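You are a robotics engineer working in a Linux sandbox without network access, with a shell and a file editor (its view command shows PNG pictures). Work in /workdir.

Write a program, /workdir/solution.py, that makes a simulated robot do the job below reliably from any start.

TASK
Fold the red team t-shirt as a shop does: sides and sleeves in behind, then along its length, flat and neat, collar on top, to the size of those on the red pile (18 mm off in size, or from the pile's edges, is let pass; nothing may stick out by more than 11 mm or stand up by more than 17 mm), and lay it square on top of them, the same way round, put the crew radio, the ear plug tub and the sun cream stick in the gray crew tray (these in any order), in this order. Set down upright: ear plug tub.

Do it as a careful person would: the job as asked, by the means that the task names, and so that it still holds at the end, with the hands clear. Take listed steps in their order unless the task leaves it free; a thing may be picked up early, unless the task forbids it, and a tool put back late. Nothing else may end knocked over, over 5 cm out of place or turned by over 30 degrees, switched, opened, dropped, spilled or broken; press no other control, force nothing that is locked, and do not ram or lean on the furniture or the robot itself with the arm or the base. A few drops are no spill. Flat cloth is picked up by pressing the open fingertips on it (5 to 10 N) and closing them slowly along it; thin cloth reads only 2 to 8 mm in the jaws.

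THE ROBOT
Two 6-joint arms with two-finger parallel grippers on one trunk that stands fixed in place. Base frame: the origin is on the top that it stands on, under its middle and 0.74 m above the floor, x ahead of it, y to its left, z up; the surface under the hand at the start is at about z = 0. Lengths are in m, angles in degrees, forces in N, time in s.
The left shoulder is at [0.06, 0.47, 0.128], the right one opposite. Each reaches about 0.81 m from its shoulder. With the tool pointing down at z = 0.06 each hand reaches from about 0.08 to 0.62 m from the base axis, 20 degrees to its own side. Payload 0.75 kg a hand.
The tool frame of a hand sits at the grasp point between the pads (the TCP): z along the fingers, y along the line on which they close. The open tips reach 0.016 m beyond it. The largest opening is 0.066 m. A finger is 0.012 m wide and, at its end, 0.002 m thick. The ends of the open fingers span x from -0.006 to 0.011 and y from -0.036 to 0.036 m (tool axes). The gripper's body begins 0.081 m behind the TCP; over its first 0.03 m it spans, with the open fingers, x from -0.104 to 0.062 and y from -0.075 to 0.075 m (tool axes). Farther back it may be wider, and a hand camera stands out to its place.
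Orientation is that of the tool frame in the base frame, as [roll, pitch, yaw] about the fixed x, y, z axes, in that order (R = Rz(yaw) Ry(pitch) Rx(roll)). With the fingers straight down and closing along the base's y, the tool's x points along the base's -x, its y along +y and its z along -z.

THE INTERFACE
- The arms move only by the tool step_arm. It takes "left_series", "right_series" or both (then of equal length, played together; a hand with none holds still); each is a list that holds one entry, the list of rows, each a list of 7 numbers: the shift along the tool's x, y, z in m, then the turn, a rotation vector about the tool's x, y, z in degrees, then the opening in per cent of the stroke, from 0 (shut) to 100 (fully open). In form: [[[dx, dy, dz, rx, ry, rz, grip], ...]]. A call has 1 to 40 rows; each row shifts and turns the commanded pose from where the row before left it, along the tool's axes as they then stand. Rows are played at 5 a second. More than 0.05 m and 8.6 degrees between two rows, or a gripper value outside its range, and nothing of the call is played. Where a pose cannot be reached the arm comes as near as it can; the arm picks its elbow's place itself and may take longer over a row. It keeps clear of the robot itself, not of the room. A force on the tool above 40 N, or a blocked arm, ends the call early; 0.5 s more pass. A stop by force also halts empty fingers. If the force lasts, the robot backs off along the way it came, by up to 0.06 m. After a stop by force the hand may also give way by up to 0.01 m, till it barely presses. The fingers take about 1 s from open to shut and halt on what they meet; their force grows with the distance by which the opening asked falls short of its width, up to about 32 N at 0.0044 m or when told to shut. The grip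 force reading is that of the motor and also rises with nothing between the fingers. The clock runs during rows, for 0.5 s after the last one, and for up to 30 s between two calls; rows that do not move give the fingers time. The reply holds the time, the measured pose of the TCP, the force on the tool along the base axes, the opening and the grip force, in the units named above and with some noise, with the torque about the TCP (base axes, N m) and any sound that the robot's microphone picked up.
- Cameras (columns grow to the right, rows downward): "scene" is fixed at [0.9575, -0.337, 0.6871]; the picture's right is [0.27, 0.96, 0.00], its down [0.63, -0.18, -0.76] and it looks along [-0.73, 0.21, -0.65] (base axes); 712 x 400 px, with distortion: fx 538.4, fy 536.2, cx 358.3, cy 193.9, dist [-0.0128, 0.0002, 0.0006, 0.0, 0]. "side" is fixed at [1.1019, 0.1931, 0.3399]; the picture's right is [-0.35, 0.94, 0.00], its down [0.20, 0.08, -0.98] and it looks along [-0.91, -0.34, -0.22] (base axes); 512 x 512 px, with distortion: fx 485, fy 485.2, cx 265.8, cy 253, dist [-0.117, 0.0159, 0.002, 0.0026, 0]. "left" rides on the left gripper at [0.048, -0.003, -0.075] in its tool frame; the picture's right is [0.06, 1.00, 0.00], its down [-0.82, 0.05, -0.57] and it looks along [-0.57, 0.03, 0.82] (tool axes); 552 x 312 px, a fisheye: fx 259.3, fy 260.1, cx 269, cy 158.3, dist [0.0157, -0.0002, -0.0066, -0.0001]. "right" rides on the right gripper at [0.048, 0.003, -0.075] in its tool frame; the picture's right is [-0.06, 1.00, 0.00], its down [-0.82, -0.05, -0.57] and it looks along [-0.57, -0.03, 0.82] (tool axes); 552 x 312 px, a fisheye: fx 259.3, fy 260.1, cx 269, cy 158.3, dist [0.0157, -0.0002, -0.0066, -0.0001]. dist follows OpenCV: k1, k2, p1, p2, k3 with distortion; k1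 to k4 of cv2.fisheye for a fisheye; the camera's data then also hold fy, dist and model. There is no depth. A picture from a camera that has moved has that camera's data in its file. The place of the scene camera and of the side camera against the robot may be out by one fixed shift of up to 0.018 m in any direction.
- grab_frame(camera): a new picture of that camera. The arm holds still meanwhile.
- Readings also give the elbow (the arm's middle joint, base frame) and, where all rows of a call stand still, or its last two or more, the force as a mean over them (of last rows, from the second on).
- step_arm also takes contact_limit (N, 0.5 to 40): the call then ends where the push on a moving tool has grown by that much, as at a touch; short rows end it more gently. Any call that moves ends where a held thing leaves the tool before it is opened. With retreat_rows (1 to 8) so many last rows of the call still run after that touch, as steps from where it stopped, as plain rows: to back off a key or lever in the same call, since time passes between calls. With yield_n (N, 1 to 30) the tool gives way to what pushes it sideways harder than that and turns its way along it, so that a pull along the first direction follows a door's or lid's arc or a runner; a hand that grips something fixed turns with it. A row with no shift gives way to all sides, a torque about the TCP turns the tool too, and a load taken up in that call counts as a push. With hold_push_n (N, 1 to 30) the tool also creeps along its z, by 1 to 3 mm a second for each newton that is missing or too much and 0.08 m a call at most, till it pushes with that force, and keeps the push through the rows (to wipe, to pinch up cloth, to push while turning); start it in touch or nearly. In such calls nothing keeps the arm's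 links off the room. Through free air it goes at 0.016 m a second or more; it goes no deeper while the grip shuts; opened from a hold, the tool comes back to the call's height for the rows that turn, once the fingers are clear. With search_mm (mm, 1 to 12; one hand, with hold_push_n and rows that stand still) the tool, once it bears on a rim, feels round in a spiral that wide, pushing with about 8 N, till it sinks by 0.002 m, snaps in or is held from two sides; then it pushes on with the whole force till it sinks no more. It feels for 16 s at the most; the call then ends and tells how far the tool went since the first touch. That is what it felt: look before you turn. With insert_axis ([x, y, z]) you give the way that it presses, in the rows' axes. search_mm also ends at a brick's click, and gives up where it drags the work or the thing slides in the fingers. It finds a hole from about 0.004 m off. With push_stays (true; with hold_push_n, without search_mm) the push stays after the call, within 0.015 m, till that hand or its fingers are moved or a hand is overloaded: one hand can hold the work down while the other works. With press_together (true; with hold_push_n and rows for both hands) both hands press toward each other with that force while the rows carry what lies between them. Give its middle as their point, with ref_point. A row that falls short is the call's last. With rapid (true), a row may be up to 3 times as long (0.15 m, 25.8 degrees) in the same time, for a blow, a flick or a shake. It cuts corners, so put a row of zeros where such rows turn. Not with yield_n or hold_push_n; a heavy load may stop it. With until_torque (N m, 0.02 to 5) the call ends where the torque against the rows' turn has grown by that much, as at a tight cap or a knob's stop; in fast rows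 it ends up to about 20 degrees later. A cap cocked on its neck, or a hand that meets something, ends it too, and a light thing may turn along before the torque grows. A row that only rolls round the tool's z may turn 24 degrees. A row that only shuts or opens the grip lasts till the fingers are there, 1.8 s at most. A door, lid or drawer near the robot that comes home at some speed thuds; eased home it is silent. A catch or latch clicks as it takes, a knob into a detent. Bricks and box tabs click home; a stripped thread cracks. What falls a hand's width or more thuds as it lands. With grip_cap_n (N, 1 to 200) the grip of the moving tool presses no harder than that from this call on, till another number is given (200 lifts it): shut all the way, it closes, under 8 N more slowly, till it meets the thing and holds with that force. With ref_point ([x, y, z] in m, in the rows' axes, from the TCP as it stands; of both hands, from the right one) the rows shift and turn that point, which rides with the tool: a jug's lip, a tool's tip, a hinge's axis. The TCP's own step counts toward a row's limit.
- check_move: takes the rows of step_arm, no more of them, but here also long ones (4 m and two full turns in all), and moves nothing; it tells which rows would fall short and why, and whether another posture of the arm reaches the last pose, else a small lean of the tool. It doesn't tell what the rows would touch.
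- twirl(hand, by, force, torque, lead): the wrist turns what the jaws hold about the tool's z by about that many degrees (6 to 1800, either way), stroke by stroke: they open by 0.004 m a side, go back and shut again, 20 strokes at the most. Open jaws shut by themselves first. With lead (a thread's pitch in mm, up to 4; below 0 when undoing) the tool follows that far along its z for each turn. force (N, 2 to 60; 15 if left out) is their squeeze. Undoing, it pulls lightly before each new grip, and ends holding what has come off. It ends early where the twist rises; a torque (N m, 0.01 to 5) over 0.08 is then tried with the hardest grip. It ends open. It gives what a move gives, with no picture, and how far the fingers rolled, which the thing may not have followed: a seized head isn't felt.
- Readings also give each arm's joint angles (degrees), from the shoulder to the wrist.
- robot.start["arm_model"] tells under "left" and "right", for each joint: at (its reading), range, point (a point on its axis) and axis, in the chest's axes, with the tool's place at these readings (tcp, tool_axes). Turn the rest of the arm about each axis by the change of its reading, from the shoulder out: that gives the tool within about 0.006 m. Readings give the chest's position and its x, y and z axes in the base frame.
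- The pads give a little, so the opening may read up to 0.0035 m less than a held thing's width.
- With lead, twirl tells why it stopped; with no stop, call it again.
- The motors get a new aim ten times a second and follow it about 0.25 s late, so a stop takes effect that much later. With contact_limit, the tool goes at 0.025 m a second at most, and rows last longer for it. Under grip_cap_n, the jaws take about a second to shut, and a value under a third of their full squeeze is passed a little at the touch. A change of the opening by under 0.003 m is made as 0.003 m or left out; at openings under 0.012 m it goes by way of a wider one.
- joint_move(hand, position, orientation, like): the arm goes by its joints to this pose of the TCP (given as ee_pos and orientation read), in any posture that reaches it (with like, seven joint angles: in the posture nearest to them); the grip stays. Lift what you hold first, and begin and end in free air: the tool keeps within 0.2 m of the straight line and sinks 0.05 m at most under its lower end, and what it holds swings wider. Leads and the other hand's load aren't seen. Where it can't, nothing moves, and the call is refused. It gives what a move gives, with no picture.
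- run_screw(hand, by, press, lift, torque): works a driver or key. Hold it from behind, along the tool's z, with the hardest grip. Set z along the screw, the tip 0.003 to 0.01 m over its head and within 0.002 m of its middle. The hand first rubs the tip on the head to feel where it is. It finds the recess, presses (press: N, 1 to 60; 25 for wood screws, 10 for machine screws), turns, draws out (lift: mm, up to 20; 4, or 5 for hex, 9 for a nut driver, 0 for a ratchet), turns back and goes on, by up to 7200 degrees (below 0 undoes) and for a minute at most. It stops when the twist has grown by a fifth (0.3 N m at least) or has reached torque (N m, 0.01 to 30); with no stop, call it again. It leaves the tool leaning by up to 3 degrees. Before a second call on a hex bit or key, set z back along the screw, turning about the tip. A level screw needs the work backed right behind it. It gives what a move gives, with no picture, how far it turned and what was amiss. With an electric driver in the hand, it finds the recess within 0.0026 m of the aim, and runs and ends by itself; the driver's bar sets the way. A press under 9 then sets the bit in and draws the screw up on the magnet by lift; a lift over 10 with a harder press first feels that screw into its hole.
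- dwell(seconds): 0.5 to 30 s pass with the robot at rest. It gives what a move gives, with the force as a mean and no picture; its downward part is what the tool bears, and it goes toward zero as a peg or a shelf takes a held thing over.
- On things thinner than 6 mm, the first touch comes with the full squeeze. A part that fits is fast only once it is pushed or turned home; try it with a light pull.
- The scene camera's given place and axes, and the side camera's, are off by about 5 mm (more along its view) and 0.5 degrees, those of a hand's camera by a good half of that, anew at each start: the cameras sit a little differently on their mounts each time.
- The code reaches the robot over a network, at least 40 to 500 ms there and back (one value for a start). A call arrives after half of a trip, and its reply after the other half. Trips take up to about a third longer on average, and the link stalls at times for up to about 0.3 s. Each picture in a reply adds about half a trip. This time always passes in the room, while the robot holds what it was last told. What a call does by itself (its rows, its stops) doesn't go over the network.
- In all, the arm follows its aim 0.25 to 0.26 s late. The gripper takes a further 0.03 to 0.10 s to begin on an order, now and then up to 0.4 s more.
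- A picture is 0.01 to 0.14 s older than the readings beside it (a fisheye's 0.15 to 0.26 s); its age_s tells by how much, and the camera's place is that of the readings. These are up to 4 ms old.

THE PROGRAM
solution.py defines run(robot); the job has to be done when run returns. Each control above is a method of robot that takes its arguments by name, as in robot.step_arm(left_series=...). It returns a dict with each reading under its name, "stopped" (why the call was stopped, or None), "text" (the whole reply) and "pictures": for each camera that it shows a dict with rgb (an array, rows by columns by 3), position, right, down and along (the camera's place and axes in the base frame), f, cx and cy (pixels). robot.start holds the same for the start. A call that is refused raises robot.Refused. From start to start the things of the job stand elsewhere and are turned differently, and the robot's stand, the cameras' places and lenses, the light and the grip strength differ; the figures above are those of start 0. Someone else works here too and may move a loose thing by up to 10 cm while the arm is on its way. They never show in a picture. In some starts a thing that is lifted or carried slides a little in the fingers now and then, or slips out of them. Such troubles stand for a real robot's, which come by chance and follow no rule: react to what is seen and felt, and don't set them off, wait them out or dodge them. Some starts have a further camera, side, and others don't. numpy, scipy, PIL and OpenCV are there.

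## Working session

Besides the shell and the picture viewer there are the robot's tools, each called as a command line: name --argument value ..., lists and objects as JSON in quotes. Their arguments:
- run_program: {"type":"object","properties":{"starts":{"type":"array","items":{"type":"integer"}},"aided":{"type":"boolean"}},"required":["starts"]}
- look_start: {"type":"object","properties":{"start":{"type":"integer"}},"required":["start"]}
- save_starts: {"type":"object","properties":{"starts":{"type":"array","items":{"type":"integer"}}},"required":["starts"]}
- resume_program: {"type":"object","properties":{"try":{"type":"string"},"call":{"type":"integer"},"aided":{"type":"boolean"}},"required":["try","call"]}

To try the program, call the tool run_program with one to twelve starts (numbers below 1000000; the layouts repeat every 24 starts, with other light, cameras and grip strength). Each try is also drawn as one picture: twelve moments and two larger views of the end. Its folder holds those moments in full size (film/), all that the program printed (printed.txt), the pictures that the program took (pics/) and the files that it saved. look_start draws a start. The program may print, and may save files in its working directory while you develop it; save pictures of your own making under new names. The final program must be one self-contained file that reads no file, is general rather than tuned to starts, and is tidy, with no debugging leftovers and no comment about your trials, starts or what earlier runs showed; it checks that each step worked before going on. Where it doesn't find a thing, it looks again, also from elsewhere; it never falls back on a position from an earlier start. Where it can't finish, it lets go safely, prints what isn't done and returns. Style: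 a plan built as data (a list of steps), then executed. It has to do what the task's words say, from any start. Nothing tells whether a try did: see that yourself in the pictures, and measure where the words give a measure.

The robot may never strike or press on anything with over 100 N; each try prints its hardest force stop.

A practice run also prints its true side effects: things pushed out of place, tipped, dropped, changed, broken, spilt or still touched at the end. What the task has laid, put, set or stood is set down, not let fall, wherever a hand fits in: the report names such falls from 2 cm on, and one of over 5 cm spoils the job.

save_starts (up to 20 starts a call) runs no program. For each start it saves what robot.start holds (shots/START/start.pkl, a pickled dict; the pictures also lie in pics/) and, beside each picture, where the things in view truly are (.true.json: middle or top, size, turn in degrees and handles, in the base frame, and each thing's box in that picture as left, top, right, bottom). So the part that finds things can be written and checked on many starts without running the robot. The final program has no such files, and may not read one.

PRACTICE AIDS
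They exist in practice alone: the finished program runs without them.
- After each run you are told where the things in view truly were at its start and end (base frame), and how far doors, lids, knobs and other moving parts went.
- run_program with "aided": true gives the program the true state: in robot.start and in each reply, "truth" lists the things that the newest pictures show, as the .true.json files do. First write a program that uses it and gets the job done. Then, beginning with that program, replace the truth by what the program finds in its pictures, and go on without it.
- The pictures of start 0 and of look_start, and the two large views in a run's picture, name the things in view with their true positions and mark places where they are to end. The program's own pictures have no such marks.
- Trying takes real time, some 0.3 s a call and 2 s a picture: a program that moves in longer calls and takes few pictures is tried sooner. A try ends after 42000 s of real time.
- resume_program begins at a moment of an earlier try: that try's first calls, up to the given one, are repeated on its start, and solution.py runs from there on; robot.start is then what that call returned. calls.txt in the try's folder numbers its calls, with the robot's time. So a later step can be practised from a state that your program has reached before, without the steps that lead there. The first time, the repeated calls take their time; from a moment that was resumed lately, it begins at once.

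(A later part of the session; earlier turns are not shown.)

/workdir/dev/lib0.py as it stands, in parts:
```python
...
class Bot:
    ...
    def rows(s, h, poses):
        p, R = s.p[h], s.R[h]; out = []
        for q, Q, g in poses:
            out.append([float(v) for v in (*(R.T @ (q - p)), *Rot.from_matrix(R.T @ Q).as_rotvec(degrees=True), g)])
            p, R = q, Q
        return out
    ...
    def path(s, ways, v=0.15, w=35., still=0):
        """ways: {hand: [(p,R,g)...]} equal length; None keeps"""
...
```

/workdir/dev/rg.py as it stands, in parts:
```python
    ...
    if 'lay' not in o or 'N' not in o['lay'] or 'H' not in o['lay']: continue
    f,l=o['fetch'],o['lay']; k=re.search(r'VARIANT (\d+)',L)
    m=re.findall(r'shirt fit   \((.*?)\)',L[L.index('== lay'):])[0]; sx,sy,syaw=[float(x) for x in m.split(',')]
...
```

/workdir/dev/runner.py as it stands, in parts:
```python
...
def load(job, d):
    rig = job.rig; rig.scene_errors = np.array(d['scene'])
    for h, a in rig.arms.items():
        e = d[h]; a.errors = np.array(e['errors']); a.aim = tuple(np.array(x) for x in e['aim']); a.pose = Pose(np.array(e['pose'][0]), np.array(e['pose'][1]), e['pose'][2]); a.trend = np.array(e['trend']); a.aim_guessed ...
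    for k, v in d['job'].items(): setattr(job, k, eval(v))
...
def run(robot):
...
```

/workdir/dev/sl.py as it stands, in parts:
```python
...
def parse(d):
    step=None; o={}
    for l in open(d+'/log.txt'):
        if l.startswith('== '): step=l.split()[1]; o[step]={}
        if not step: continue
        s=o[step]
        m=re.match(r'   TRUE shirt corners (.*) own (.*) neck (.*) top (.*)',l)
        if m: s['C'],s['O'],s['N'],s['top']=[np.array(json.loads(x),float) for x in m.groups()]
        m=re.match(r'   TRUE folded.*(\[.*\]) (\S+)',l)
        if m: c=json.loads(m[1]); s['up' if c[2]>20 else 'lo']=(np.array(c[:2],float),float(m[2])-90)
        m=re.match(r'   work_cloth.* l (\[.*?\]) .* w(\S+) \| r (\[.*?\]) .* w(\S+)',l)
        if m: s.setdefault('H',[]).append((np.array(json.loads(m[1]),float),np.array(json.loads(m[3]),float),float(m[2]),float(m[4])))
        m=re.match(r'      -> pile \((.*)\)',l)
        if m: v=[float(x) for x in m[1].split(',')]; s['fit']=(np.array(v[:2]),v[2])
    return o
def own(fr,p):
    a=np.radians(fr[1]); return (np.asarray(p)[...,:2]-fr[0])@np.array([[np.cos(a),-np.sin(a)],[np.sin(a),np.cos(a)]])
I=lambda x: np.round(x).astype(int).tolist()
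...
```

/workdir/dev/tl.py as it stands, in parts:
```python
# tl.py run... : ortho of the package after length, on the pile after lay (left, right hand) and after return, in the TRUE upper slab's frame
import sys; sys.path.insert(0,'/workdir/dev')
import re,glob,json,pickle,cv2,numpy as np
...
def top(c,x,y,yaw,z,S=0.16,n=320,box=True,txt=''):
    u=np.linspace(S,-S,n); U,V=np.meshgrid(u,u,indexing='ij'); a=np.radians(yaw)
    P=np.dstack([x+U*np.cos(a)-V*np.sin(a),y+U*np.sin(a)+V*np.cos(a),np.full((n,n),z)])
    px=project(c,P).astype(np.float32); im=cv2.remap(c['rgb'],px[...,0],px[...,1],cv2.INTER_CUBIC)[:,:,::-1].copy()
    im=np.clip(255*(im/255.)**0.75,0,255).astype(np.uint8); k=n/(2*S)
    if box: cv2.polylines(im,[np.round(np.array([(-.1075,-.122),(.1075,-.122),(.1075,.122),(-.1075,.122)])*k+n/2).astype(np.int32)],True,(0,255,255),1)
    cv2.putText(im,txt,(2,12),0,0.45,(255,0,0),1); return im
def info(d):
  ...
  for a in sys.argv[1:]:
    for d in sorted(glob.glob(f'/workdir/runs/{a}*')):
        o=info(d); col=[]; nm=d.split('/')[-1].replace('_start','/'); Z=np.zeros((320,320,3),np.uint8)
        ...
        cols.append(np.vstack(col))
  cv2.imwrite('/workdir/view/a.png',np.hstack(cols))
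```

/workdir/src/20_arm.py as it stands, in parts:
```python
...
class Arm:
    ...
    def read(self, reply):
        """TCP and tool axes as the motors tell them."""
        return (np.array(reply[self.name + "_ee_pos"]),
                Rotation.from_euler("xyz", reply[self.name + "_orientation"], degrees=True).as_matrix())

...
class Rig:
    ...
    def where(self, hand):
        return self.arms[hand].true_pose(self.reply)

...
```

run_program --starts '[168,169,170,171,172,173,174,175,176,177,178,179]' --aided true

```text
start 168: the program ran to its end; ended at 242 s after 150 calls; force stops 0; side effects: te pile was pushed out of place; picture: runs/075_start168/film.png
truly, at the start (base frame, m): red team t-shirt middle [0.321, 0.1, 0.002], its own corners (two of the hem, then the upper outer ends) [[0.581, -0.082, 0.002], [0.581, 0.282, 0.003], [0.194, 0.374, 0.003], [0.194, -0.174, 0.003]], the middle of its top edge [0.097, 0.1, 0.002], 100% lying open; crew radio middle [0.506, -0.208, 0.015], turned 96.0 degrees; gray crew tray top [0.335, -0.3, 0.004], turned 90.0 degrees; ear plug tub middle [0.49, -0.286, 0.023], turned 103.0 degrees; sun cream stick middle [0.475, -0.392, 0.035], turned 111.0 degrees; folded team t-shirt middle [0.342, 0.545, 0.031], turned 118.0 degrees; folded team t-shirt middle [0.346, 0.542, 0.01], turned 116.0 degrees; gray crew tray middle [0.335, -0.3, 0.015], turned 90.0 degrees
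truly, at the end (base frame, m): red team t-shirt middle [0.493, 0.043, 0.051], its own corners (two of the hem, then the upper outer ends) [[0.373, -0.009, 0.051], [0.379, 0.09, 0.051], [0.422, 0.021, 0.051], [0.45, 0.09, 0.051]], the middle of its top edge [0.378, 0.046, 0.049], 29% lying open; crew radio middle [0.506, -0.208, 0.015], turned 96.0 degrees; gray crew tray top [0.335, -0.3, 0.004], turned 90.0 degrees; ear plug tub middle [0.49, -0.286, 0.023], turned 103.0 degrees; sun cream stick middle [0.475, -0.392, 0.035], turned 111.0 degrees; gray crew tray middle [0.335, -0.3, 0.015], turned 90.0 degrees
== end t=241 real=1616 call=150

start 169: the program ran to its end; ended at 248 s after 145 calls; force stops 0; side effects: te pile was pushed out of place; picture: runs/075_start169/film.png
truly, at the start (base frame, m): red team t-shirt middle [0.321, 0.05, 0.002], its own corners (two of the hem, then the upper outer ends) [[0.581, -0.132, 0.002], [0.581, 0.232, 0.003], [0.194, 0.324, 0.003], [0.194, -0.224, 0.003]], the middle of its top edge [0.097, 0.05, 0.002], 100% lying open; crew radio middle [0.417, -0.208, 0.015], turned 77.0 degrees; gray crew tray top [0.335, -0.35, 0.004], turned 90.0 degrees; ear plug tub middle [0.501, -0.335, 0.023], turned 73.0 degrees; sun cream stick middle [0.539, -0.415, 0.035], turned 76.0 degrees; folded team t-shirt middle [0.359, 0.49, 0.031], turned 91.0 degrees; folded team t-shirt middle [0.362, 0.486, 0.01], turned 89.0 degrees; gray crew tray middle [0.335, -0.35, 0.015], turned 90.0 degrees
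truly, at the end (base frame, m): red team t-shirt middle [0.51, 0.037, 0.052], its own corners (two of the hem, then the upper outer ends) [[0.388, -0.007, 0.052], [0.381, 0.09, 0.051], [0.452, -0.002, 0.054], [0.48, 0.056, 0.046]], the middle of its top edge [0.398, 0.041, 0.048], 29% lying open; crew radio middle [0.417, -0.208, 0.015], turned 77.0 degrees; gray crew tray top [0.335, -0.35, 0.004], turned 90.0 degrees; ear plug tub middle [0.501, -0.335, 0.023], turned 73.0 degrees; sun cream stick middle [0.539, -0.415, 0.035], turned 76.0 degrees; gray crew tray middle [0.335, -0.35, 0.015], turned 90.0 degrees
== end t=248 real=1727 call=145

start 170: the program ran to its end; ended at 297 s after 140 calls; force stops 0; side effects: te pile was pushed out of place; picture: runs/075_start170/film.png
truly, at the start (base frame, m): red team t-shirt middle [0.321, 0.0, 0.002], its own corners (two of the hem, then the upper outer ends) [[0.581, -0.182, 0.002], [0.581, 0.182, 0.003], [0.194, 0.274, 0.003], [0.194, -0.274, 0.003]], the middle of its top edge [0.097, 0.0, 0.002], 100% lying open; crew radio middle [0.384, -0.236, 0.015], turned 80.0 degrees; gray crew tray top [0.335, -0.4, 0.004], turned 90.0 degrees; ear plug tub middle [0.477, -0.397, 0.023], turned 66.0 degrees; sun cream stick middle [0.53, -0.316, 0.035], turned 85.0 degrees; folded team t-shirt middle [0.406, 0.4, 0.031], turned 89.0 degrees; folded team t-shirt middle [0.409, 0.398, 0.01], turned 87.0 degrees; gray crew tray middle [0.335, -0.4, 0.015], turned 90.0 degrees
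truly, at the end (base frame, m): red team t-shirt middle [0.484, 0.015, 0.052], its own corners (two of the hem, then the upper outer ends) [[0.357, -0.011, 0.052], [0.361, 0.043, 0.053], [0.429, -0.054, 0.055], [0.454, 0.069, 0.051]], the middle of its top edge [0.374, 0.011, 0.047], 26% lying open; crew radio middle [0.384, -0.236, 0.015], turned 80.0 degrees; gray crew tray top [0.335, -0.4, 0.004], turned 90.0 degrees; ear plug tub middle [0.477, -0.397, 0.023], turned 66.0 degrees; sun cream stick middle [0.53, -0.316, 0.035], turned 85.0 degrees; gray crew tray middle [0.335, -0.4, 0.015], turned 90.0 degrees
== end t=295 real=1765 call=140

start 171: the program ran to its end; ended at 253 s after 148 calls; force stops 0; side effects: te pile was pushed out of place; picture: runs/075_start171/film.png
truly, at the start (base frame, m): red team t-shirt middle [0.321, 0.1, 0.002], its own corners (two of the hem, then the upper outer ends) [[0.581, -0.082, 0.002], [0.581, 0.282, 0.003], [0.194, 0.374, 0.003], [0.194, -0.174, 0.003]], the middle of its top edge [0.097, 0.1, 0.002], 100% lying open; crew radio middle [0.499, -0.222, 0.015], turned 85.0 degrees; gray crew tray top [0.335, -0.3, 0.004], turned 90.0 degrees; ear plug tub middle [0.527, -0.3, 0.023], turned 117.0 degrees; sun cream stick middle [0.49, -0.369, 0.035], turned 118.0 degrees; gray crew tray middle [0.335, -0.3, 0.015], turned 90.0 degrees
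truly, at the end (base frame, m): red team t-shirt middle [0.494, 0.044, 0.051], its own corners (two of the hem, then the upper outer ends) [[0.367, -0.013, 0.055], [0.367, 0.087, 0.053], [0.433, 0.016, 0.056], [0.44, 0.06, 0.047]], the middle of its top edge [0.384, 0.059, 0.048], 30% lying open; crew radio middle [0.499, -0.222, 0.015], turned 85.0 degrees; gray crew tray top [0.335, -0.3, 0.004], turned 90.0 degrees; ear plug tub middle [0.527, -0.3, 0.023], turned 117.0 degrees; sun cream stick middle [0.49, -0.369, 0.035], turned 118.0 degrees; gray crew tray middle [0.335, -0.3, 0.015], turned 90.0 degrees
   STOP 84 step_arm stopped in row 9 (right hand): the held thing left the tool; the commanded pose is now the measured one | time_s: 129.2 left_ee_pos: [0.3319, 0.1164, 0.019] left_orientation: [178.8, 33.0, 87.3] left_ft_force: [-0.7, 1.4, 2.9] left_wrist_torque: [0.08, -0.15, 0.04] left_width: 0.013 left_grip_force: 1.6 left_joint angles: [41.9, 18.2, 0.0, 115.7, 48.9, 32.7, -89.3] left_elbow: [0.172, 0.37, 0.395] right
== end t=253 real=1713 call=148

start 172: the program ran to its end; ended at 260 s after 148 calls; force stops 0; side effects: te pile was pushed out of place; picture: runs/075_start172/film.png
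truly, at the start (base frame, m): red team t-shirt middle [0.321, 0.05, 0.002], its own corners (two of the hem, then the upper outer ends) [[0.581, -0.132, 0.002], [0.581, 0.232, 0.003], [0.194, 0.324, 0.003], [0.194, -0.224, 0.003]], the middle of its top edge [0.097, 0.05, 0.002], 100% lying open; crew radio middle [0.504, -0.226, 0.015], turned 84.0 degrees; gray crew tray top [0.335, -0.35, 0.004], turned 90.0 degrees; ear plug tub middle [0.504, -0.359, 0.023], turned 110.0 degrees; sun cream stick middle [0.48, -0.448, 0.035], turned 98.0 degrees; folded team t-shirt middle [0.397, 0.485, 0.031], turned 78.0 degrees; folded team t-shirt middle [0.399, 0.486, 0.01], turned 75.0 degrees; gray crew tray middle [0.335, -0.35, 0.015], turned 90.0 degrees
truly, at the end (base frame, m): red team t-shirt middle [0.478, 0.051, 0.053], its own corners (two of the hem, then the upper outer ends) [[0.359, 0.015, 0.051], [0.347, 0.083, 0.05], [0.434, -0.007, 0.055], [0.427, 0.09, 0.05]], the middle of its top edge [0.363, 0.041, 0.049], 27% lying open; crew radio middle [0.504, -0.226, 0.015], turned 84.0 degrees; gray crew tray top [0.335, -0.35, 0.004], turned 90.0 degrees; ear plug tub middle [0.504, -0.359, 0.023], turned 110.0 degrees; sun cream stick middle [0.48, -0.448, 0.035], turned 98.0 degrees; gray crew tray middle [0.335, -0.35, 0.015], turned 90.0 degrees; folded team t-shirt middle [0.469, 0.055, 0.031], turned 94.0 degrees
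   STOP 84 step_arm stopped in row 8 (left hand): the held thing left the tool; the commanded pose is now the measured one | time_s: 132.0 left_ee_pos: [0.3309, 0.1228, 0.0216] left_orientation: [177.8, 34.2, 91.1] left_ft_force: [-1.1, 1.6, 2.5] left_wrist_torque: [0.06, -0.15, 0.07] left_width: 0.0222 left_grip_force: 0.1 left_joint angles: [42.0, 16.1, 0.0, 119.2, 52.8, 28.7, -90.1] left_elbow: [0.164, 0.3762, 0.3999] 
== end t=259 real=1666 call=148

start 173: the program ran to its end; ended at 275 s after 148 calls; force stops 0; side effects: te pile was pushed out of place; picture: runs/075_start173/film.png
truly, at the start (base frame, m): red team t-shirt middle [0.321, 0.05, 0.002], its own corners (two of the hem, then the upper outer ends) [[0.581, -0.132, 0.002], [0.581, 0.232, 0.003], [0.194, 0.324, 0.003], [0.194, -0.224, 0.003]], the middle of its top edge [0.097, 0.05, 0.002], 100% lying open; crew radio middle [0.503, -0.244, 0.015], turned 109.0 degrees; gray crew tray top [0.335, -0.35, 0.004], turned 90.0 degrees; ear plug tub middle [0.556, -0.337, 0.023], turned 82.0 degrees; sun cream stick middle [0.512, -0.41, 0.035], turned 86.0 degrees; gray crew tray middle [0.335, -0.35, 0.015], turned 90.0 degrees
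truly, at the end (base frame, m): red team t-shirt middle [0.483, 0.039, 0.052], its own corners (two of the hem, then the upper outer ends) [[0.353, -0.01, 0.051], [0.361, 0.091, 0.052], [0.433, -0.01, 0.055], [0.446, 0.094, 0.051]], the middle of its top edge [0.369, 0.047, 0.05], 28% lying open; crew radio middle [0.503, -0.244, 0.015], turned 109.0 degrees; gray crew tray top [0.335, -0.35, 0.004], turned 90.0 degrees; ear plug tub middle [0.556, -0.337, 0.023], turned 82.0 degrees; sun cream stick middle [0.512, -0.41, 0.035], turned 86.0 degrees; gray crew tray middle [0.335, -0.35, 0.015], turned 90.0 degrees
   STOP 84 step_arm stopped in row 9 (left hand): the held thing left the tool; the commanded pose is now the measured one | time_s: 141.3 left_ee_pos: [0.3412, 0.126, 0.0242] left_orientation: [178.4, 35.0, 89.4] left_ft_force: [0.5, 1.0, 4.4] left_wrist_torque: [0.0, 0.11, -0.1] left_width: 0.0154 left_grip_force: 0.0 left_joint angles: [39.6, 17.1, 0.0, 117.2, 53.3, 32.3, -93.4] left_elbow: [0.172, 0.3769, 0.3969] righ
== end t=274 real=1751 call=148

start 174: the program ran to its end; ended at 256 s after 148 calls; force stops 0; side effects: te pile was pushed out of place; picture: runs/075_start174/film.png
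truly, at the start (base frame, m): red team t-shirt middle [0.321, 0.05, 0.002], its own corners (two of the hem, then the upper outer ends) [[0.581, -0.132, 0.002], [0.581, 0.232, 0.003], [0.194, 0.324, 0.003], [0.194, -0.224, 0.003]], the middle of its top edge [0.097, 0.05, 0.002], 100% lying open; crew radio middle [0.505, -0.224, 0.015], turned 74.0 degrees; gray crew tray top [0.335, -0.35, 0.004], turned 90.0 degrees; ear plug tub middle [0.508, -0.324, 0.023], turned 78.0 degrees; sun cream stick middle [0.516, -0.421, 0.035], turned 109.0 degrees; folded team t-shirt middle [0.322, 0.493, 0.031], turned 117.0 degrees; folded team t-shirt middle [0.325, 0.491, 0.01], turned 115.0 degrees; gray crew tray middle [0.335, -0.35, 0.015], turned 90.0 degrees
truly, at the end (base frame, m): red team t-shirt middle [0.487, 0.047, 0.053], its own corners (two of the hem, then the upper outer ends) [[0.367, 0.013, 0.049], [0.369, 0.078, 0.048], [0.426, 0.003, 0.055], [0.441, 0.079, 0.051]], the middle of its top edge [0.372, 0.028, 0.05], 28% lying open; crew radio middle [0.505, -0.224, 0.015], turned 74.0 degrees; gray crew tray top [0.335, -0.35, 0.004], turned 90.0 degrees; ear plug tub middle [0.508, -0.324, 0.023], turned 78.0 degrees; sun cream stick middle [0.516, -0.421, 0.035], turned 109.0 degrees; gray crew tray middle [0.335, -0.35, 0.015], turned 90.0 degrees; folded team t-shirt middle [0.475, 0.053, 0.031], turned 94.0 degrees
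   STOP 84 step_arm stopped in row 8 (right hand): the held thing left the tool; the commanded pose is now the measured one | time_s: 130.0 left_ee_pos: [0.3392, 0.1232, 0.0202] left_orientation: [176.5, 33.6, 87.1] left_ft_force: [0.1, -0.1, 3.0] left_wrist_torque: [0.02, -0.01, -0.06] left_width: 0.0202 left_grip_force: 1.0 left_joint angles: [40.9, 17.4, 0.0, 117.1, 51.1, 30.8, -92.6] left_elbow: [0.1709, 0.374, 0.3959]
== end t=255 real=1674 call=148

start 175: the program ran to its end; ended at 284 s after 154 calls; force stops 0; side effects: te pile was pushed out of place; picture: runs/075_start175/film.png
truly, at the start (base frame, m): red team t-shirt middle [0.371, 0.05, 0.002], its own corners (two of the hem, then the upper outer ends) [[0.631, -0.132, 0.002], [0.631, 0.232, 0.003], [0.244, 0.324, 0.003], [0.244, -0.224, 0.003]], the middle of its top edge [0.147, 0.05, 0.002], 100% lying open; crew radio middle [0.572, -0.248, 0.015], turned 88.0 degrees; gray crew tray top [0.385, -0.35, 0.004], turned 90.0 degrees; ear plug tub middle [0.521, -0.332, 0.023], turned 91.0 degrees; sun cream stick middle [0.578, -0.406, 0.035], turned 102.0 degrees; gray crew tray middle [0.385, -0.35, 0.015], turned 90.0 degrees
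truly, at the end (base frame, m): red team t-shirt middle [0.494, 0.042, 0.053], its own corners (two of the hem, then the upper outer ends) [[0.379, -0.009, 0.05], [0.361, 0.084, 0.049], [0.426, 0.002, 0.057], [0.436, 0.071, 0.049]], the middle of its top edge [0.384, 0.058, 0.049], 28% lying open; crew radio middle [0.572, -0.248, 0.015], turned 88.0 degrees; gray crew tray top [0.385, -0.35, 0.004], turned 90.0 degrees; ear plug tub middle [0.521, -0.332, 0.023], turned 91.0 degrees; sun cream stick middle [0.578, -0.406, 0.035], turned 102.0 degrees; gray crew tray middle [0.385, -0.35, 0.015], turned 90.0 degrees
   STOP 90 step_arm stopped in row 9 (right hand): the held thing left the tool; the commanded pose is now the measured one | time_s: 146.2 left_ee_pos: [0.3436, 0.1192, 0.0266] left_orientation: [-178.8, 36.3, 96.5] left_ft_force: [1.7, -0.1, 4.0] left_wrist_torque: [0.07, 0.07, -0.1] left_width: 0.0148 left_grip_force: 0.2 left_joint angles: [40.3, 17.1, 0.0, 117.2, 55.8, 30.6, -89.2] left_elbow: [0.1709, 0.3759, 0.397] 
== end t=283 real=1934 call=154

start 176: the program ran to its end; ended at 294 s after 150 calls; force stops 0; side effects: te pile was pushed out of place; picture: runs/075_start176/film.png
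truly, at the start (base frame, m): red team t-shirt middle [0.321, 0.05, 0.002], its own corners (two of the hem, then the upper outer ends) [[0.581, -0.132, 0.002], [0.581, 0.232, 0.003], [0.194, 0.324, 0.003], [0.194, -0.224, 0.003]], the middle of its top edge [0.097, 0.05, 0.002], 100% lying open; crew radio middle [0.502, -0.259, 0.015], turned 82.0 degrees; gray crew tray top [0.335, -0.35, 0.004], turned 90.0 degrees; ear plug tub middle [0.541, -0.353, 0.023], turned 69.0 degrees; sun cream stick middle [0.482, -0.428, 0.035], turned 88.0 degrees; folded team t-shirt middle [0.359, 0.476, 0.031], turned 70.0 degrees; folded team t-shirt middle [0.36, 0.47, 0.01], turned 67.0 degrees; gray crew tray middle [0.335, -0.35, 0.015], turned 90.0 degrees
truly, at the end (base frame, m): red team t-shirt middle [0.489, 0.037, 0.052], its own corners (two of the hem, then the upper outer ends) [[0.356, 0.009, 0.056], [0.367, 0.073, 0.053], [0.434, -0.015, 0.055], [0.462, 0.098, 0.051]], the middle of its top edge [0.377, 0.049, 0.05], 27% lying open; crew radio middle [0.502, -0.259, 0.015], turned 82.0 degrees; gray crew tray top [0.335, -0.35, 0.004], turned 90.0 degrees; ear plug tub middle [0.541, -0.353, 0.023], turned 69.0 degrees; sun cream stick middle [0.482, -0.428, 0.035], turned 88.0 degrees; gray crew tray middle [0.335, -0.35, 0.015], turned 90.0 degrees
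== end t=292 real=1731 call=150

start 177: the program ran to its end; ended at 265 s after 151 calls; force stops 0; side effects: te pile was pushed out of place; picture: runs/075_start177/film.png
truly, at the start (base frame, m): red team t-shirt middle [0.371, 0.1, 0.002], its own corners (two of the hem, then the upper outer ends) [[0.631, -0.082, 0.002], [0.631, 0.282, 0.003], [0.244, 0.374, 0.003], [0.244, -0.174, 0.003]], the middle of its top edge [0.147, 0.1, 0.002], 100% lying open; crew radio middle [0.572, -0.193, 0.015], turned 92.0 degrees; gray crew tray top [0.385, -0.3, 0.004], turned 90.0 degrees; ear plug tub middle [0.528, -0.337, 0.023], turned 80.0 degrees; sun cream stick middle [0.548, -0.406, 0.035], turned 70.0 degrees; folded team t-shirt middle [0.359, 0.529, 0.031], turned 73.0 degrees; folded team t-shirt middle [0.36, 0.527, 0.01], turned 71.0 degrees; gray crew tray middle [0.385, -0.3, 0.015], turned 90.0 degrees
truly, at the end (base frame, m): red team t-shirt middle [0.482, 0.033, 0.052], its own corners (two of the hem, then the upper outer ends) [[0.361, -0.021, 0.053], [0.354, 0.078, 0.049], [0.434, -0.025, 0.056], [0.44, 0.074, 0.051]], the middle of its top edge [0.366, 0.041, 0.049], 28% lying open; crew radio middle [0.572, -0.193, 0.015], turned 92.0 degrees; gray crew tray top [0.385, -0.3, 0.004], turned 90.0 degrees; ear plug tub middle [0.528, -0.337, 0.023], turned 80.0 degrees; sun cream stick middle [0.548, -0.406, 0.035], turned 70.0 degrees; gray crew tray middle [0.385, -0.3, 0.015], turned 90.0 degrees
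== end t=264 real=1743 call=151

start 178: the program ran to its end; ended at 262 s after 148 calls; force stops 1, the hardest at 40 N; side effects: te pile was pushed out of place; picture: runs/075_start178/film.png
truly, at the start (base frame, m): red team t-shirt middle [0.321, 0.05, 0.002], its own corners (two of the hem, then the upper outer ends) [[0.581, -0.132, 0.002], [0.581, 0.232, 0.003], [0.194, 0.324, 0.003], [0.194, -0.224, 0.003]], the middle of its top edge [0.097, 0.05, 0.002], 100% lying open; crew radio middle [0.517, -0.218, 0.015], turned 97.0 degrees; gray crew tray top [0.335, -0.35, 0.004], turned 90.0 degrees; ear plug tub middle [0.475, -0.324, 0.023], turned 108.0 degrees; sun cream stick middle [0.548, -0.419, 0.035], turned 105.0 degrees; folded team t-shirt middle [0.397, 0.475, 0.031], turned 108.0 degrees; folded team t-shirt middle [0.399, 0.465, 0.01], turned 105.0 degrees; gray crew tray middle [0.335, -0.35, 0.015], turned 90.0 degrees
truly, at the end (base frame, m): red team t-shirt middle [0.245, 0.043, 0.015], its own corners (two of the hem, then the upper outer ends) [[0.293, 0.003, 0.001], [0.287, 0.096, 0.001], [0.191, -0.028, 0.019], [0.203, 0.102, 0.011]], the middle of its top edge [0.118, 0.042, 0.004], 26% lying open; crew radio middle [0.517, -0.218, 0.015], turned 97.0 degrees; gray crew tray top [0.335, -0.35, 0.004], turned 90.0 degrees; ear plug tub middle [0.475, -0.324, 0.023], turned 108.0 degrees; sun cream stick middle [0.548, -0.419, 0.035], turned 105.0 degrees; gray crew tray middle [0.335, -0.35, 0.015], turned 90.0 degrees; folded team t-shirt middle [0.471, 0.051, 0.031], turned 90.0 degrees
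   STOP 136 step_arm stopped in row 5 (left hand): the force on the tool passed its limit at 40 N (the readings are from after the stop); the commanded pose is now the measured one | time_s: 245.6 left_ee_pos: [0.3168, 0.1033, 0.0272] left_orientation: [-177.4, 35.4, 94.0] left_ft_force: [0.7, -1.7, -2.2] left_wrist_torque: [-0.06, -0.1, 0.17] left_width: 0.0395 left_grip_force: 0.1 left_joint angles: [44.2, 16.8, 0.0, 117.1, 53.6, 31.4, -86.0] left_elbow: [0.163, 0.3701, 0.398]
Not done: lay the shirt square on the pile (the move ended early: stopped in row 5 (left hand): the force on the tool passed its limit at 40 N (the readings are from after the stop); the commanded pose is now the measured one)
== end t=261 real=1807 call=148

start 179: the program ran to its end; ended at 234 s after 145 calls; force stops 0; side effects: te pile was pushed out of place; picture: runs/075_start179/film.png
truly, at the start (base frame, m): red team t-shirt middle [0.321, 0.1, 0.002], its own corners (two of the hem, then the upper outer ends) [[0.581, -0.082, 0.002], [0.581, 0.282, 0.003], [0.194, 0.374, 0.003], [0.194, -0.174, 0.003]], the middle of its top edge [0.097, 0.1, 0.002], 100% lying open; crew radio middle [0.523, -0.219, 0.015], turned 91.0 degrees; gray crew tray top [0.335, -0.3, 0.004], turned 90.0 degrees; ear plug tub middle [0.53, -0.288, 0.023], turned 92.0 degrees; sun cream stick middle [0.504, -0.351, 0.035], turned 94.0 degrees; gray crew tray middle [0.335, -0.3, 0.015], turned 90.0 degrees
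truly, at the end (base frame, m): red team t-shirt middle [0.502, 0.042, 0.053], its own corners (two of the hem, then the upper outer ends) [[0.389, -0.011, 0.049], [0.374, 0.051, 0.053], [0.45, -0.018, 0.055], [0.453, 0.078, 0.054]], the middle of its top edge [0.391, 0.045, 0.053], 27% lying open; crew radio middle [0.523, -0.219, 0.015], turned 91.0 degrees; gray crew tray top [0.335, -0.3, 0.004], turned 90.0 degrees; ear plug tub middle [0.53, -0.288, 0.023], turned 92.0 degrees; sun cream stick middle [0.504, -0.351, 0.035], turned 94.0 degrees; gray crew tray middle [0.335, -0.3, 0.015], turned 90.0 degrees
== end t=234 real=1621 call=145
```

```bash
cd /workdir
cat > dev/fl.py <<'E'
# fl.py [-s step] run... : outermost edge (mm) in the near/mid/far third on each side, in the TRUE slab frame; picture in view/a.png
import sys; sys.path.insert(0,'/workdir/dev')
from tl import *
from sl import parse,own,I
from scipy import ndimage
args=sys.argv[1:]; steps=['lay']
if args[0]=='-s': steps=args[1].split(','); args=args[2:]
ims=[]; rows=[]
for a in args:
    for d in sorted(glob.glob(f'/workdir/runs/{a}*')):
      o=info(d); nm=d.split('/')[-1].replace('_start','/'); L=open(d+'/log.txt').read(); k=re.search(r'VARIANT (\d+)',L); k=k[1] if k else '-'; T=parse(d); s=f'V{k} {nm}'; col=[]
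      for step in steps:
        try: v=[c for c in pickle.load(open(f'{d}/{step}.pkl','rb')) if c['name'] in ('left','right')][-2:]; p=o.get(step) or o['lay']; t=T[step]; t['N']
        except Exception: col.append(np.zeros((320,320,3),np.uint8)); continue
        E=[]; half=[]
        for c,side in zip(v,(1,-1)):
            im=top(c,*p,0.058,box=False).astype(float); red=(im[...,2]>1.25*im[...,1])&(im[...,2]>45); red=ndimage.binary_opening(red,iterations=1)
            red=red[:,:160] if side>0 else red[:,:159:-1]
            e=np.where(red.any(1),160-red.argmax(1),0); E.append([e[200:285].max(),e[120:200].max(),e[38:120].max()])
            im=top(c,*p,0.058,txt=f'V{k} {nm} {step}'); half.append(im[:,:160] if side>0 else im[:,160:])
        col.append(np.hstack(half)); fr=t.get('up',T['lay'].get('up')); C=own(fr,t['C'])
        s+=f" | L{I(E[0])} R{I(E[1])} w{max(E[0])+max(E[1])} n{I(own(fr,t['N']))} f{I(np.sort(C[:,0])[2:])} t{I(t['top']*1e3)}"
        if step=='lay':
            try: s+=f" slide {I(own(T['fetch']['up'],t['up'][0])[0])} g{t['H'][-1][2]}/{t['H'][-1][3]}"
            except Exception: pass
      rows.append((s.replace(', ',','),np.vstack(col)))
rows.sort(key=lambda r:r[0]); print('\n'.join(r[0] for r in rows)); ims=[r[1] for r in rows]
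while len(ims)%6: ims.append(np.zeros_like(ims[0]))
cv2.imwrite('/workdir/view/a.png',np.vstack([np.hstack(ims[i:i+6]) for i in range(0,len(ims),6)]))
E
python3 dev/fl.py 075
```

```text
V0 075/168 | L[129,122,106] R[109,106,103] w238 n[-105,8] f[112,127] t73 slide 0 g5.7/5.5
V0 075/170 | L[105,105,98] R[103,100,95] w208 n[-100,-8] f[120,125] t76 slide 0 g4.4/6.1
V0 075/172 | L[109,109,101] R[106,104,95] w215 n[-107,-7] f[109,116] t80 slide 0 g4.0/5.8
V0 075/174 | L[106,105,97] R[114,113,102] w220 n[-104,-18] f[120,122] t87 slide 0 g5.5/5.8
V0 075/176 | L[113,105,93] R[106,102,104] w219 n[-100,6] f[119,128] t71 slide 1 g4.4/6.0
V0 075/178 | L[109,107,77] R[117,118,84] w227 n[-353,-9] f[-135,-133] t44 slide 4 g39.5/33.1
V1 075/169 | L[124,118,104] R[108,107,102] w232 n[-105,10] f[110,124] t75 slide 0 g3.9/3.1
V1 075/171 | L[134,128,114] R[105,103,101] w239 n[-99,25] f[118,129] t72 slide 0 g4.6/5.3
V1 075/173 | L[110,107,99] R[113,106,99] w223 n[-108,2] f[117,119] t76 slide 4 g4.9/5.8
V1 075/175 | L[119,115,100] R[110,103,98] w229 n[-105,20] f[110,116] t78 slide 0 g3.1/6.2
V1 075/177 | L[107,104,99] R[110,107,103] w217 n[-105,8] f[122,125] t75 slide 0 g4.8/5.5
V1 075/179 | L[106,106,97] R[118,112,104] w224 n[-107,6] f[96,117] t75 slide 0 g3.0/4.7
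```

View /workdir/view/a.png

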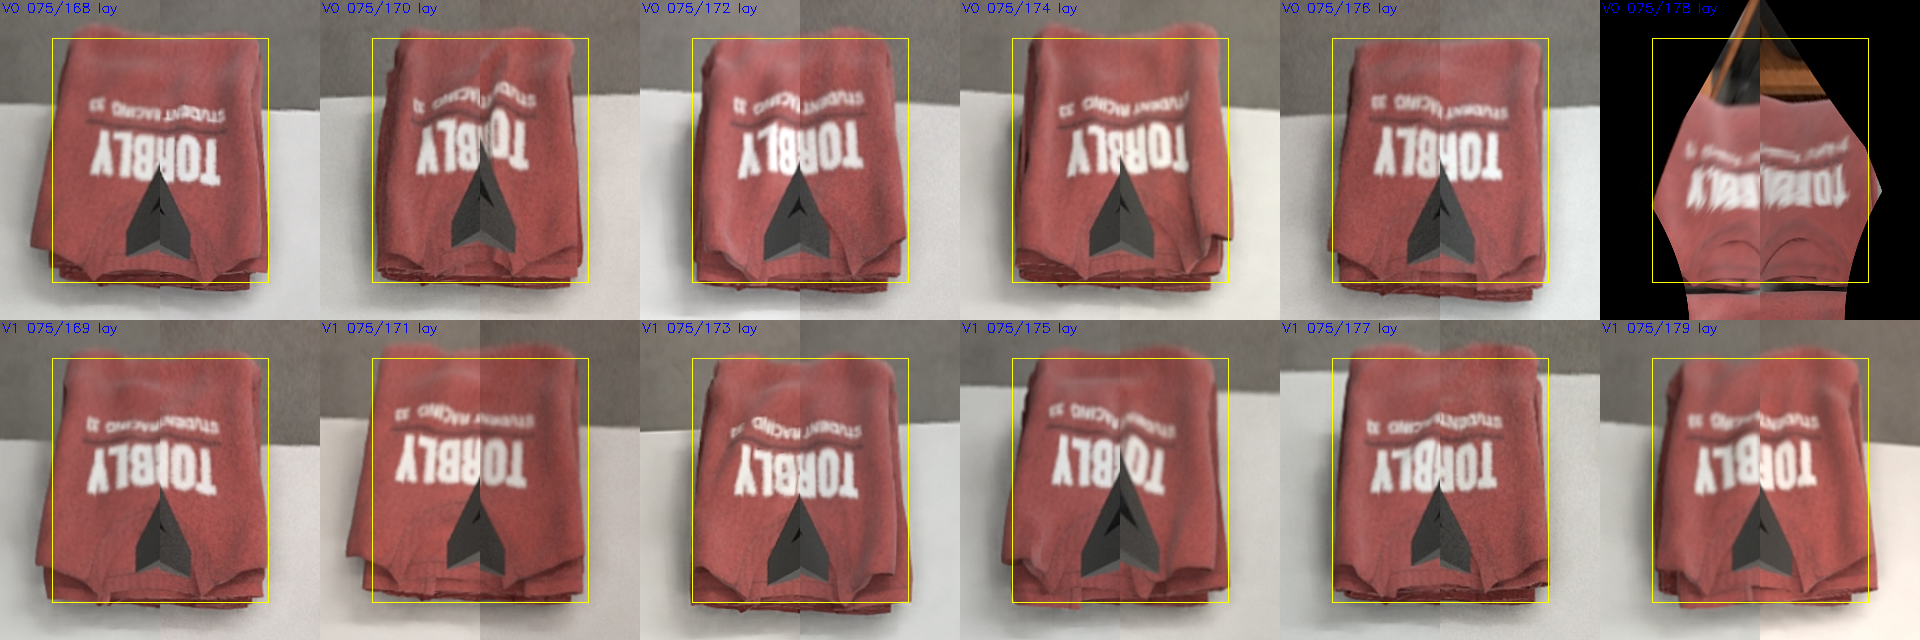

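```bash
cd /workdir && cat > dev/lo.py <<'E'
import sys,glob,re,numpy as np
sys.path.insert(0,'/workdir/dev')
from sl import parse,own,I
R=[]
for a in sys.argv[1:]:
  for d in sorted(glob.glob(f'runs/{a}*')):
    o=parse(d); L=open(d+'/log.txt').read(); st=int(d.split('start')[1])
    if 'lay' not in o or 'N' not in o['lay'] or 'H' not in o['lay'] or o['lay']['N'][2]<30: continue
    s=f'{st%24:2d} {d[5:].replace("_start","/")}'
    for k in ('right','left','length','lay'):
        t=o[k]
        if 'N' not in t: s+=' | -'; continue
        s+=f" | {I(t['O'][2:,1]-t['N'][1]) if k!='right' else I(t['O'][3,1]-t['N'][1])} t{I(t['top']*1e3)}"
        if k in('length','lay'): s+=f" h{I(t['O'][:2,1]-t['N'][1])} u{I(t['O'][2:,0]-t['N'][0])}"
    s+=f" g{o['lay']['H'][-1][2]}/{o['lay']['H'][-1][3]}"
    R.append(s.replace(', ',','))
print('\n'.join(sorted(R)))
E
python3 dev/lo.py 071 074 075; grep -A8 "== lay" runs/075_start178/log.txt | cut -c1-260
```

```text
 0 071/168 | 67 t19 | [-57,48] t21 | [-58,40] t45 h[-51,28] u[78,91] | [-37,46] t71 h[-45,42] u[65,86] g6.2/6.4
 0 074/168 | 59 t23 | [-56,57] t22 | [-61,46] t43 h[-33,32] u[82,96] | [-39,-18] t74 h[-79,27] u[48,40] g4.8/4.2
 0 075/168 | 62 t22 | [-57,63] t21 | [-57,63] t44 h[-42,52] u[83,89] | [-25,44] t73 h[-55,44] u[44,72] g5.7/5.5
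 1 071/169 | 61 t25 | [-35,46] t23 | [-40,37] t38 h[-51,32] u[77,96] | [-14,40] t75 h[-35,54] u[54,80] g5.5/6.6
 1 074/169 | 57 t22 | [-54,48] t22 | [-56,44] t42 h[-37,34] u[85,89] | [-24,33] t81 h[-45,46] u[41,61] g3.9/5.5
 1 075/169 | 38 t21 | [-58,35] t23 | [-59,27] t43 h[-50,30] u[82,100] | [-43,15] t75 h[-48,49] u[54,82] g3.9/3.1
 2 071/170 | 56 t21 | [-76,47] t23 | [-78,47] t43 h[-25,8] u[80,99] | [-68,50] t71 h[-22,16] u[70,86] g5.4/6.4
 2 074/170 | 39 t22 | [-82,14] t23 | [-88,15] t42 h[-51,-3] u[86,101] | [-78,-4] t75 h[-64,-9] u[61,66] g4.7/7.0
 2 075/170 | 56 t20 | [-84,51] t26 | [-93,43] t43 h[-46,8] u[78,92] | [-65,58] t76 h[-22,32] u[55,80] g4.4/6.1
 3 071/171 | 48 t20 | [-8,27] t27 | [-10,38] t45 h[-40,34] u[90,95] | [-21,33] t75 h[-31,54] u[75,72] g5.6/5.6
 3 074/171 | 60 t20 | [-59,39] t25 | [-61,37] t40 h[-43,26] u[79,94] | [-5,24] t76 h[-49,68] u[30,63] g6.5/4.6
 3 075/171 | 48 t20 | [-75,43] t22 | [-73,43] t42 h[-43,36] u[87,90] | [-43,1] t72 h[-72,28] u[49,56] g4.6/5.3
 4 071/172 | 64 t19 | [-39,58] t22 | [-43,55] t41 h[-21,37] u[77,91] | [4,62] t76 h[-2,91] u[40,75] g5.8/5.4
 4 074/172 | 57 t20 | [-52,39] t23 | [-54,35] t42 h[-45,40] u[78,87] | [-33,20] t72 h[-47,50] u[50,66] g6.1/6.2
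 4 075/172 | 57 t20 | [-59,50] t22 | [-60,48] t42 h[-19,37] u[81,87] | [-48,49] t80 h[-26,42] u[71,64] g4.0/5.8
 5 071/173 | 66 t19 | [-40,74] t23 | [-42,72] t43 h[-23,31] u[75,92] | [-29,71] t75 h[-17,54] u[61,79] g6.5/6.4
 5 074/173 | 62 t20 | [-57,41] t23 | [-58,40] t43 h[-50,29] u[78,97] | [-45,40] t76 h[-53,47] u[65,77] g4.6/7.1
 5 075/173 | 59 t20 | [-62,60] t26 | [-65,60] t40 h[-47,51] u[83,93] | [-57,47] t76 h[-57,44] u[64,77] g4.9/5.8
 6 071/174 | 69 t20 | [-47,69] t19 | [-49,66] t42 h[-47,31] u[77,99] | [-40,63] t74 h[-38,45] u[63,85] g6.5/6.7
 6 074/174 | 70 t19 | [-67,55] t23 | [-66,51] t43 h[-56,31] u[81,89] | [-58,32] t69 h[-60,31] u[66,76] g6.5/6.7
 6 075/174 | 72 t21 | [-53,68] t22 | [-56,59] t44 h[-18,30] u[81,91] | [-25,51] t87 h[-15,50] u[54,69] g5.5/5.8
 7 071/175 | 66 t24 | [-56,58] t23 | [-63,50] t44 h[-58,40] u[83,92] | [-42,40] t73 h[-56,47] u[54,77] g4.8/5.3
 7 074/175 | 59 t20 | [-49,57] t23 | [-56,50] t42 h[-53,43] u[80,94] | [-18,46] t75 h[-58,53] u[44,69] g5.7/6.0
 7 075/175 | 56 t21 | [-75,46] t24 | [-75,43] t42 h[-22,35] u[83,89] | [-56,13] t78 h[-67,26] u[42,52] g3.1/6.2
 8 071/176 | 63 t21 | [-58,47] t21 | [-63,39] t40 h[-57,31] u[80,91] | [-32,31] t70 h[-43,63] u[53,68] g4.2/4.4
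 8 074/176 | 66 t19 | [-38,59] t23 | [-54,47] t44 h[-37,22] u[75,93] | [-50,36] t73 h[-22,41] u[58,63] g6.0/5.2
 8 075/176 | 67 t19 | [-67,68] t21 | [-71,56] t42 h[-36,19] u[79,95] | [-64,49] t71 h[-40,24] u[57,85] g4.4/6.0
 9 071/177 | 38 t20 | [-64,17] t23 | [-69,17] t40 h[-58,43] u[76,89] | [-57,24] t76 h[-42,61] u[64,88] g6.5/5.8
 9 074/177 | 54 t20 | [-72,36] t24 | [-73,33] t44 h[-43,47] u[81,89] | [-54,22] t72 h[-61,39] u[70,60] g4.8/6.2
 9 075/177 | 53 t21 | [-70,44] t23 | [-83,35] t39 h[-62,18] u[86,91] | [-66,33] t75 h[-62,37] u[68,74] g4.8/5.5
10 071/178 | 62 t20 | [-48,58] t22 | [-47,60] t44 h[-19,43] u[77,96] | [-38,53] t72 h[-33,66] u[65,72] g6.8/4.8
10 074/178 | 62 t19 | [-53,57] t22 | [-58,59] t43 h[-37,44] u[78,92] | [-35,50] t70 h[-28,68] u[62,62] g4.4/6.3
11 071/179 | 30 t19 | [-44,18] t21 | [-44,23] t42 h[-11,40] u[72,99] | [-20,34] t75 h[-9,65] u[56,80] g6.3/6.0
11 074/179 | 61 t20 | [-53,58] t22 | [-51,58] t39 h[-38,41] u[83,92] | [-22,59] t74 h[-38,50] u[56,63] g2.2/5.5
11 075/179 | 49 t20 | [-77,42] t25 | [-75,46] t40 h[-41,5] u[86,85] | [-63,33] t75 h[-56,6] u[59,62] g3.0/4.7
== lay t=234 real=1378 call=127
   VARIANT 0
   shirt guess (98,34,1.7) len 243 skew 3 -1:[91, 101, 92] 1:[88, 106, 90]
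   shirt fit   (98,38,0.8) len 243 skew 2 -1:[92, 103, 89] 1:[90, 106, 88] misfit 2.6 seen 0.71 [view 1]
   match (110,40,0.8) 0.65
   pinch #135 t=244.0 l [325, 91, 29] e[0, 2, 0] F[1, -1, 3] w39.6 | r [326, -6, 32] e[-1, 1, 3] F[0, -1, 6] w39.8
   STOP 136 step_arm stopped in row 5 (left hand): the force on the tool passed its limit at 40 N (the readings are from after the stop); the commanded pose is now the measured one | time_s: 245.6 left_ee_pos: [0.3168, 0.1033, 0.0272] left_orientation: [-177.4
   work_cloth #136 t=245.6 l [326, 89, 19] e[0, 0, 0] F[1, -2, -2] w39.5 | r [327, -6, 20] e[0, 0, 0] F[3, 3, -3] w33.1
Not done: lay the shirt square on the pile (the move ended early: stopped in row 5 (left hand): the force on the tool passed its limit at 40 N (the readings are from after the stop); the commanded pose is now the measured one)
```

```bash
cd /workdir && cat > dev/lp.py <<'E'
import sys,glob,re,pickle,numpy as np
sys.path.insert(0,'/workdir/dev')
from sl import parse,own,I
for a in sys.argv[1:]:
  X=[]
  for d in sorted(glob.glob(f'runs/{a}*')):
    o=parse(d); L=open(d+'/log.txt').read(); k=re.search(r'VARIANT (\d+)',L)
    if 'lay' not in o or 'N' not in o['lay'] or 'H' not in o['lay'] or o['lay']['N'][2]<30: continue
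    f,l=o['fetch'],o['lay']; H=l['H']; 
    def fr(h): d_=h[0]-h[1]; return ((h[0]+h[1])[:2]/2, np.degrees(np.arctan2(-d_[0],d_[1])))
    F0=fr(H[0]); F1=fr(H[-1]); 
    def st(F,t): return np.r_[own(F,t['N']),own(F,t['O']).ravel()]
    a0,a1=st(F0,f),st(F1,l); X.append(np.r_[a1-a0,a0[1],a1[1]])
    if len(sys.argv)==2: print(d[5:],k and k[1],I(X[-1]),H[-1][2:])
  X=np.array(X); print(a,len(X),'neck u,v | hemR u,v hemL u,v | sleeveL u,v sleeveR u,v | neck v0 v1'); print('  ',I(X.mean(0))); print('  ',I(X.std(0)))
E
python3 dev/lp.py 068 069 070 071 072 074 075; python3 dev/lp.py 074
```

```text
068 5 neck u,v | hemR u,v hemL u,v | sleeveL u,v sleeveR u,v | neck v0 v1
   [3, -5, -178, -12, -166, 4, -14, 7, -15, -8, 0, -5]
   [5, 4, 8, 9, 16, 12, 6, 8, 5, 3, 3, 5]
069 12 neck u,v | hemR u,v hemL u,v | sleeveL u,v sleeveR u,v | neck v0 v1
   [6, -8, -179, -5, -164, 7, -9, 9, -11, -6, -2, -10]
   [4, 9, 9, 11, 11, 8, 6, 10, 7, 6, 6, 11]
070 12 neck u,v | hemR u,v hemL u,v | sleeveL u,v sleeveR u,v | neck v0 v1
   [8, -8, -179, -4, -162, 6, -6, 7, -5, -4, -3, -11]
   [6, 7, 9, 10, 10, 10, 6, 5, 7, 6, 7, 9]
071 12 neck u,v | hemR u,v hemL u,v | sleeveL u,v sleeveR u,v | neck v0 v1
   [8, -10, -170, -4, -164, 10, -10, 8, -7, -9, -1, -11]
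   [6, 6, 16, 8, 12, 10, 12, 12, 11, 6, 8, 10]
072 12 neck u,v | hemR u,v hemL u,v | sleeveL u,v sleeveR u,v | neck v0 v1
   [2, -4, -186, -10, -171, 12, -22, 17, -19, -12, -3, -7]
   [6, 10, 9, 14, 11, 9, 10, 11, 8, 6, 6, 11]
074 12 neck u,v | hemR u,v hemL u,v | sleeveL u,v sleeveR u,v | neck v0 v1
   [3, -4, -180, -9, -178, 8, -22, 20, -25, -18, 1, -2]
   [5, 10, 9, 10, 9, 10, 12, 13, 11, 10, 8, 13]
075 11 neck u,v | hemR u,v hemL u,v | sleeveL u,v sleeveR u,v | neck v0 v1
   [4, 0, -184, -8, -181, 7, -22, 20, -17, -11, 3, 3]
   [3, 14, 7, 9, 9, 10, 11, 15, 9, 8, 5, 14]
074_start168 None [-6, 19, -180, -30, -180, 11, -41, 39, -61, -47, -4, 16] (4.8, 4.2)
074_start169 None [7, 0, -159, -13, -176, 7, -39, 29, -19, -14, -10, -10] (3.9, 5.5)
074_start170 None [7, 3, -172, -2, -171, 5, -14, 17, -28, -11, 19, 22] (4.7, 7.0)
074_start171 None [10, -15, -182, -17, -173, 31, -38, 42, -21, -28, 9, -5] (6.5, 4.6)
074_start172 None [6, 3, -173, 7, -183, 20, -22, 24, -16, -12, 1, 3] (6.1, 6.2)
074_start173 None [2, -5, -186, -12, -188, 9, -13, 7, -18, -6, -2, -6] (4.6, 7.1)
074_start174 None [-6, 0, -189, -6, -185, -2, -18, 11, -21, -15, 0, -1] (6.5, 6.7)
074_start175 None [1, -4, -192, -10, -185, 5, -36, 32, -23, -11, -6, -10] (5.7, 6.0)
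074_start176 None [6, -7, -183, 6, -172, 11, -7, 2, -27, -13, 2, -5] (6.0, 5.2)
074_start177 None [8, -2, -172, -16, -163, -7, -5, 14, -21, -15, 12, 10] (4.8, 6.2)
074_start178 None [1, -14, -191, -2, -163, 13, -13, 11, -31, -20, -4, -18] (4.4, 6.3)
074_start179 None [6, -23, -182, -16, -193, -7, -20, 6, -21, -23, 0, -23] (2.2, 5.5)
074 12 neck u,v | hemR u,v hemL u,v | sleeveL u,v sleeveR u,v | neck v0 v1
   [3, -4, -180, -9, -178, 8, -22, 20, -25, -18, 1, -2]
   [5, 10, 9, 10, 9, 10, 12, 13, 11, 10, 8, 13]
```

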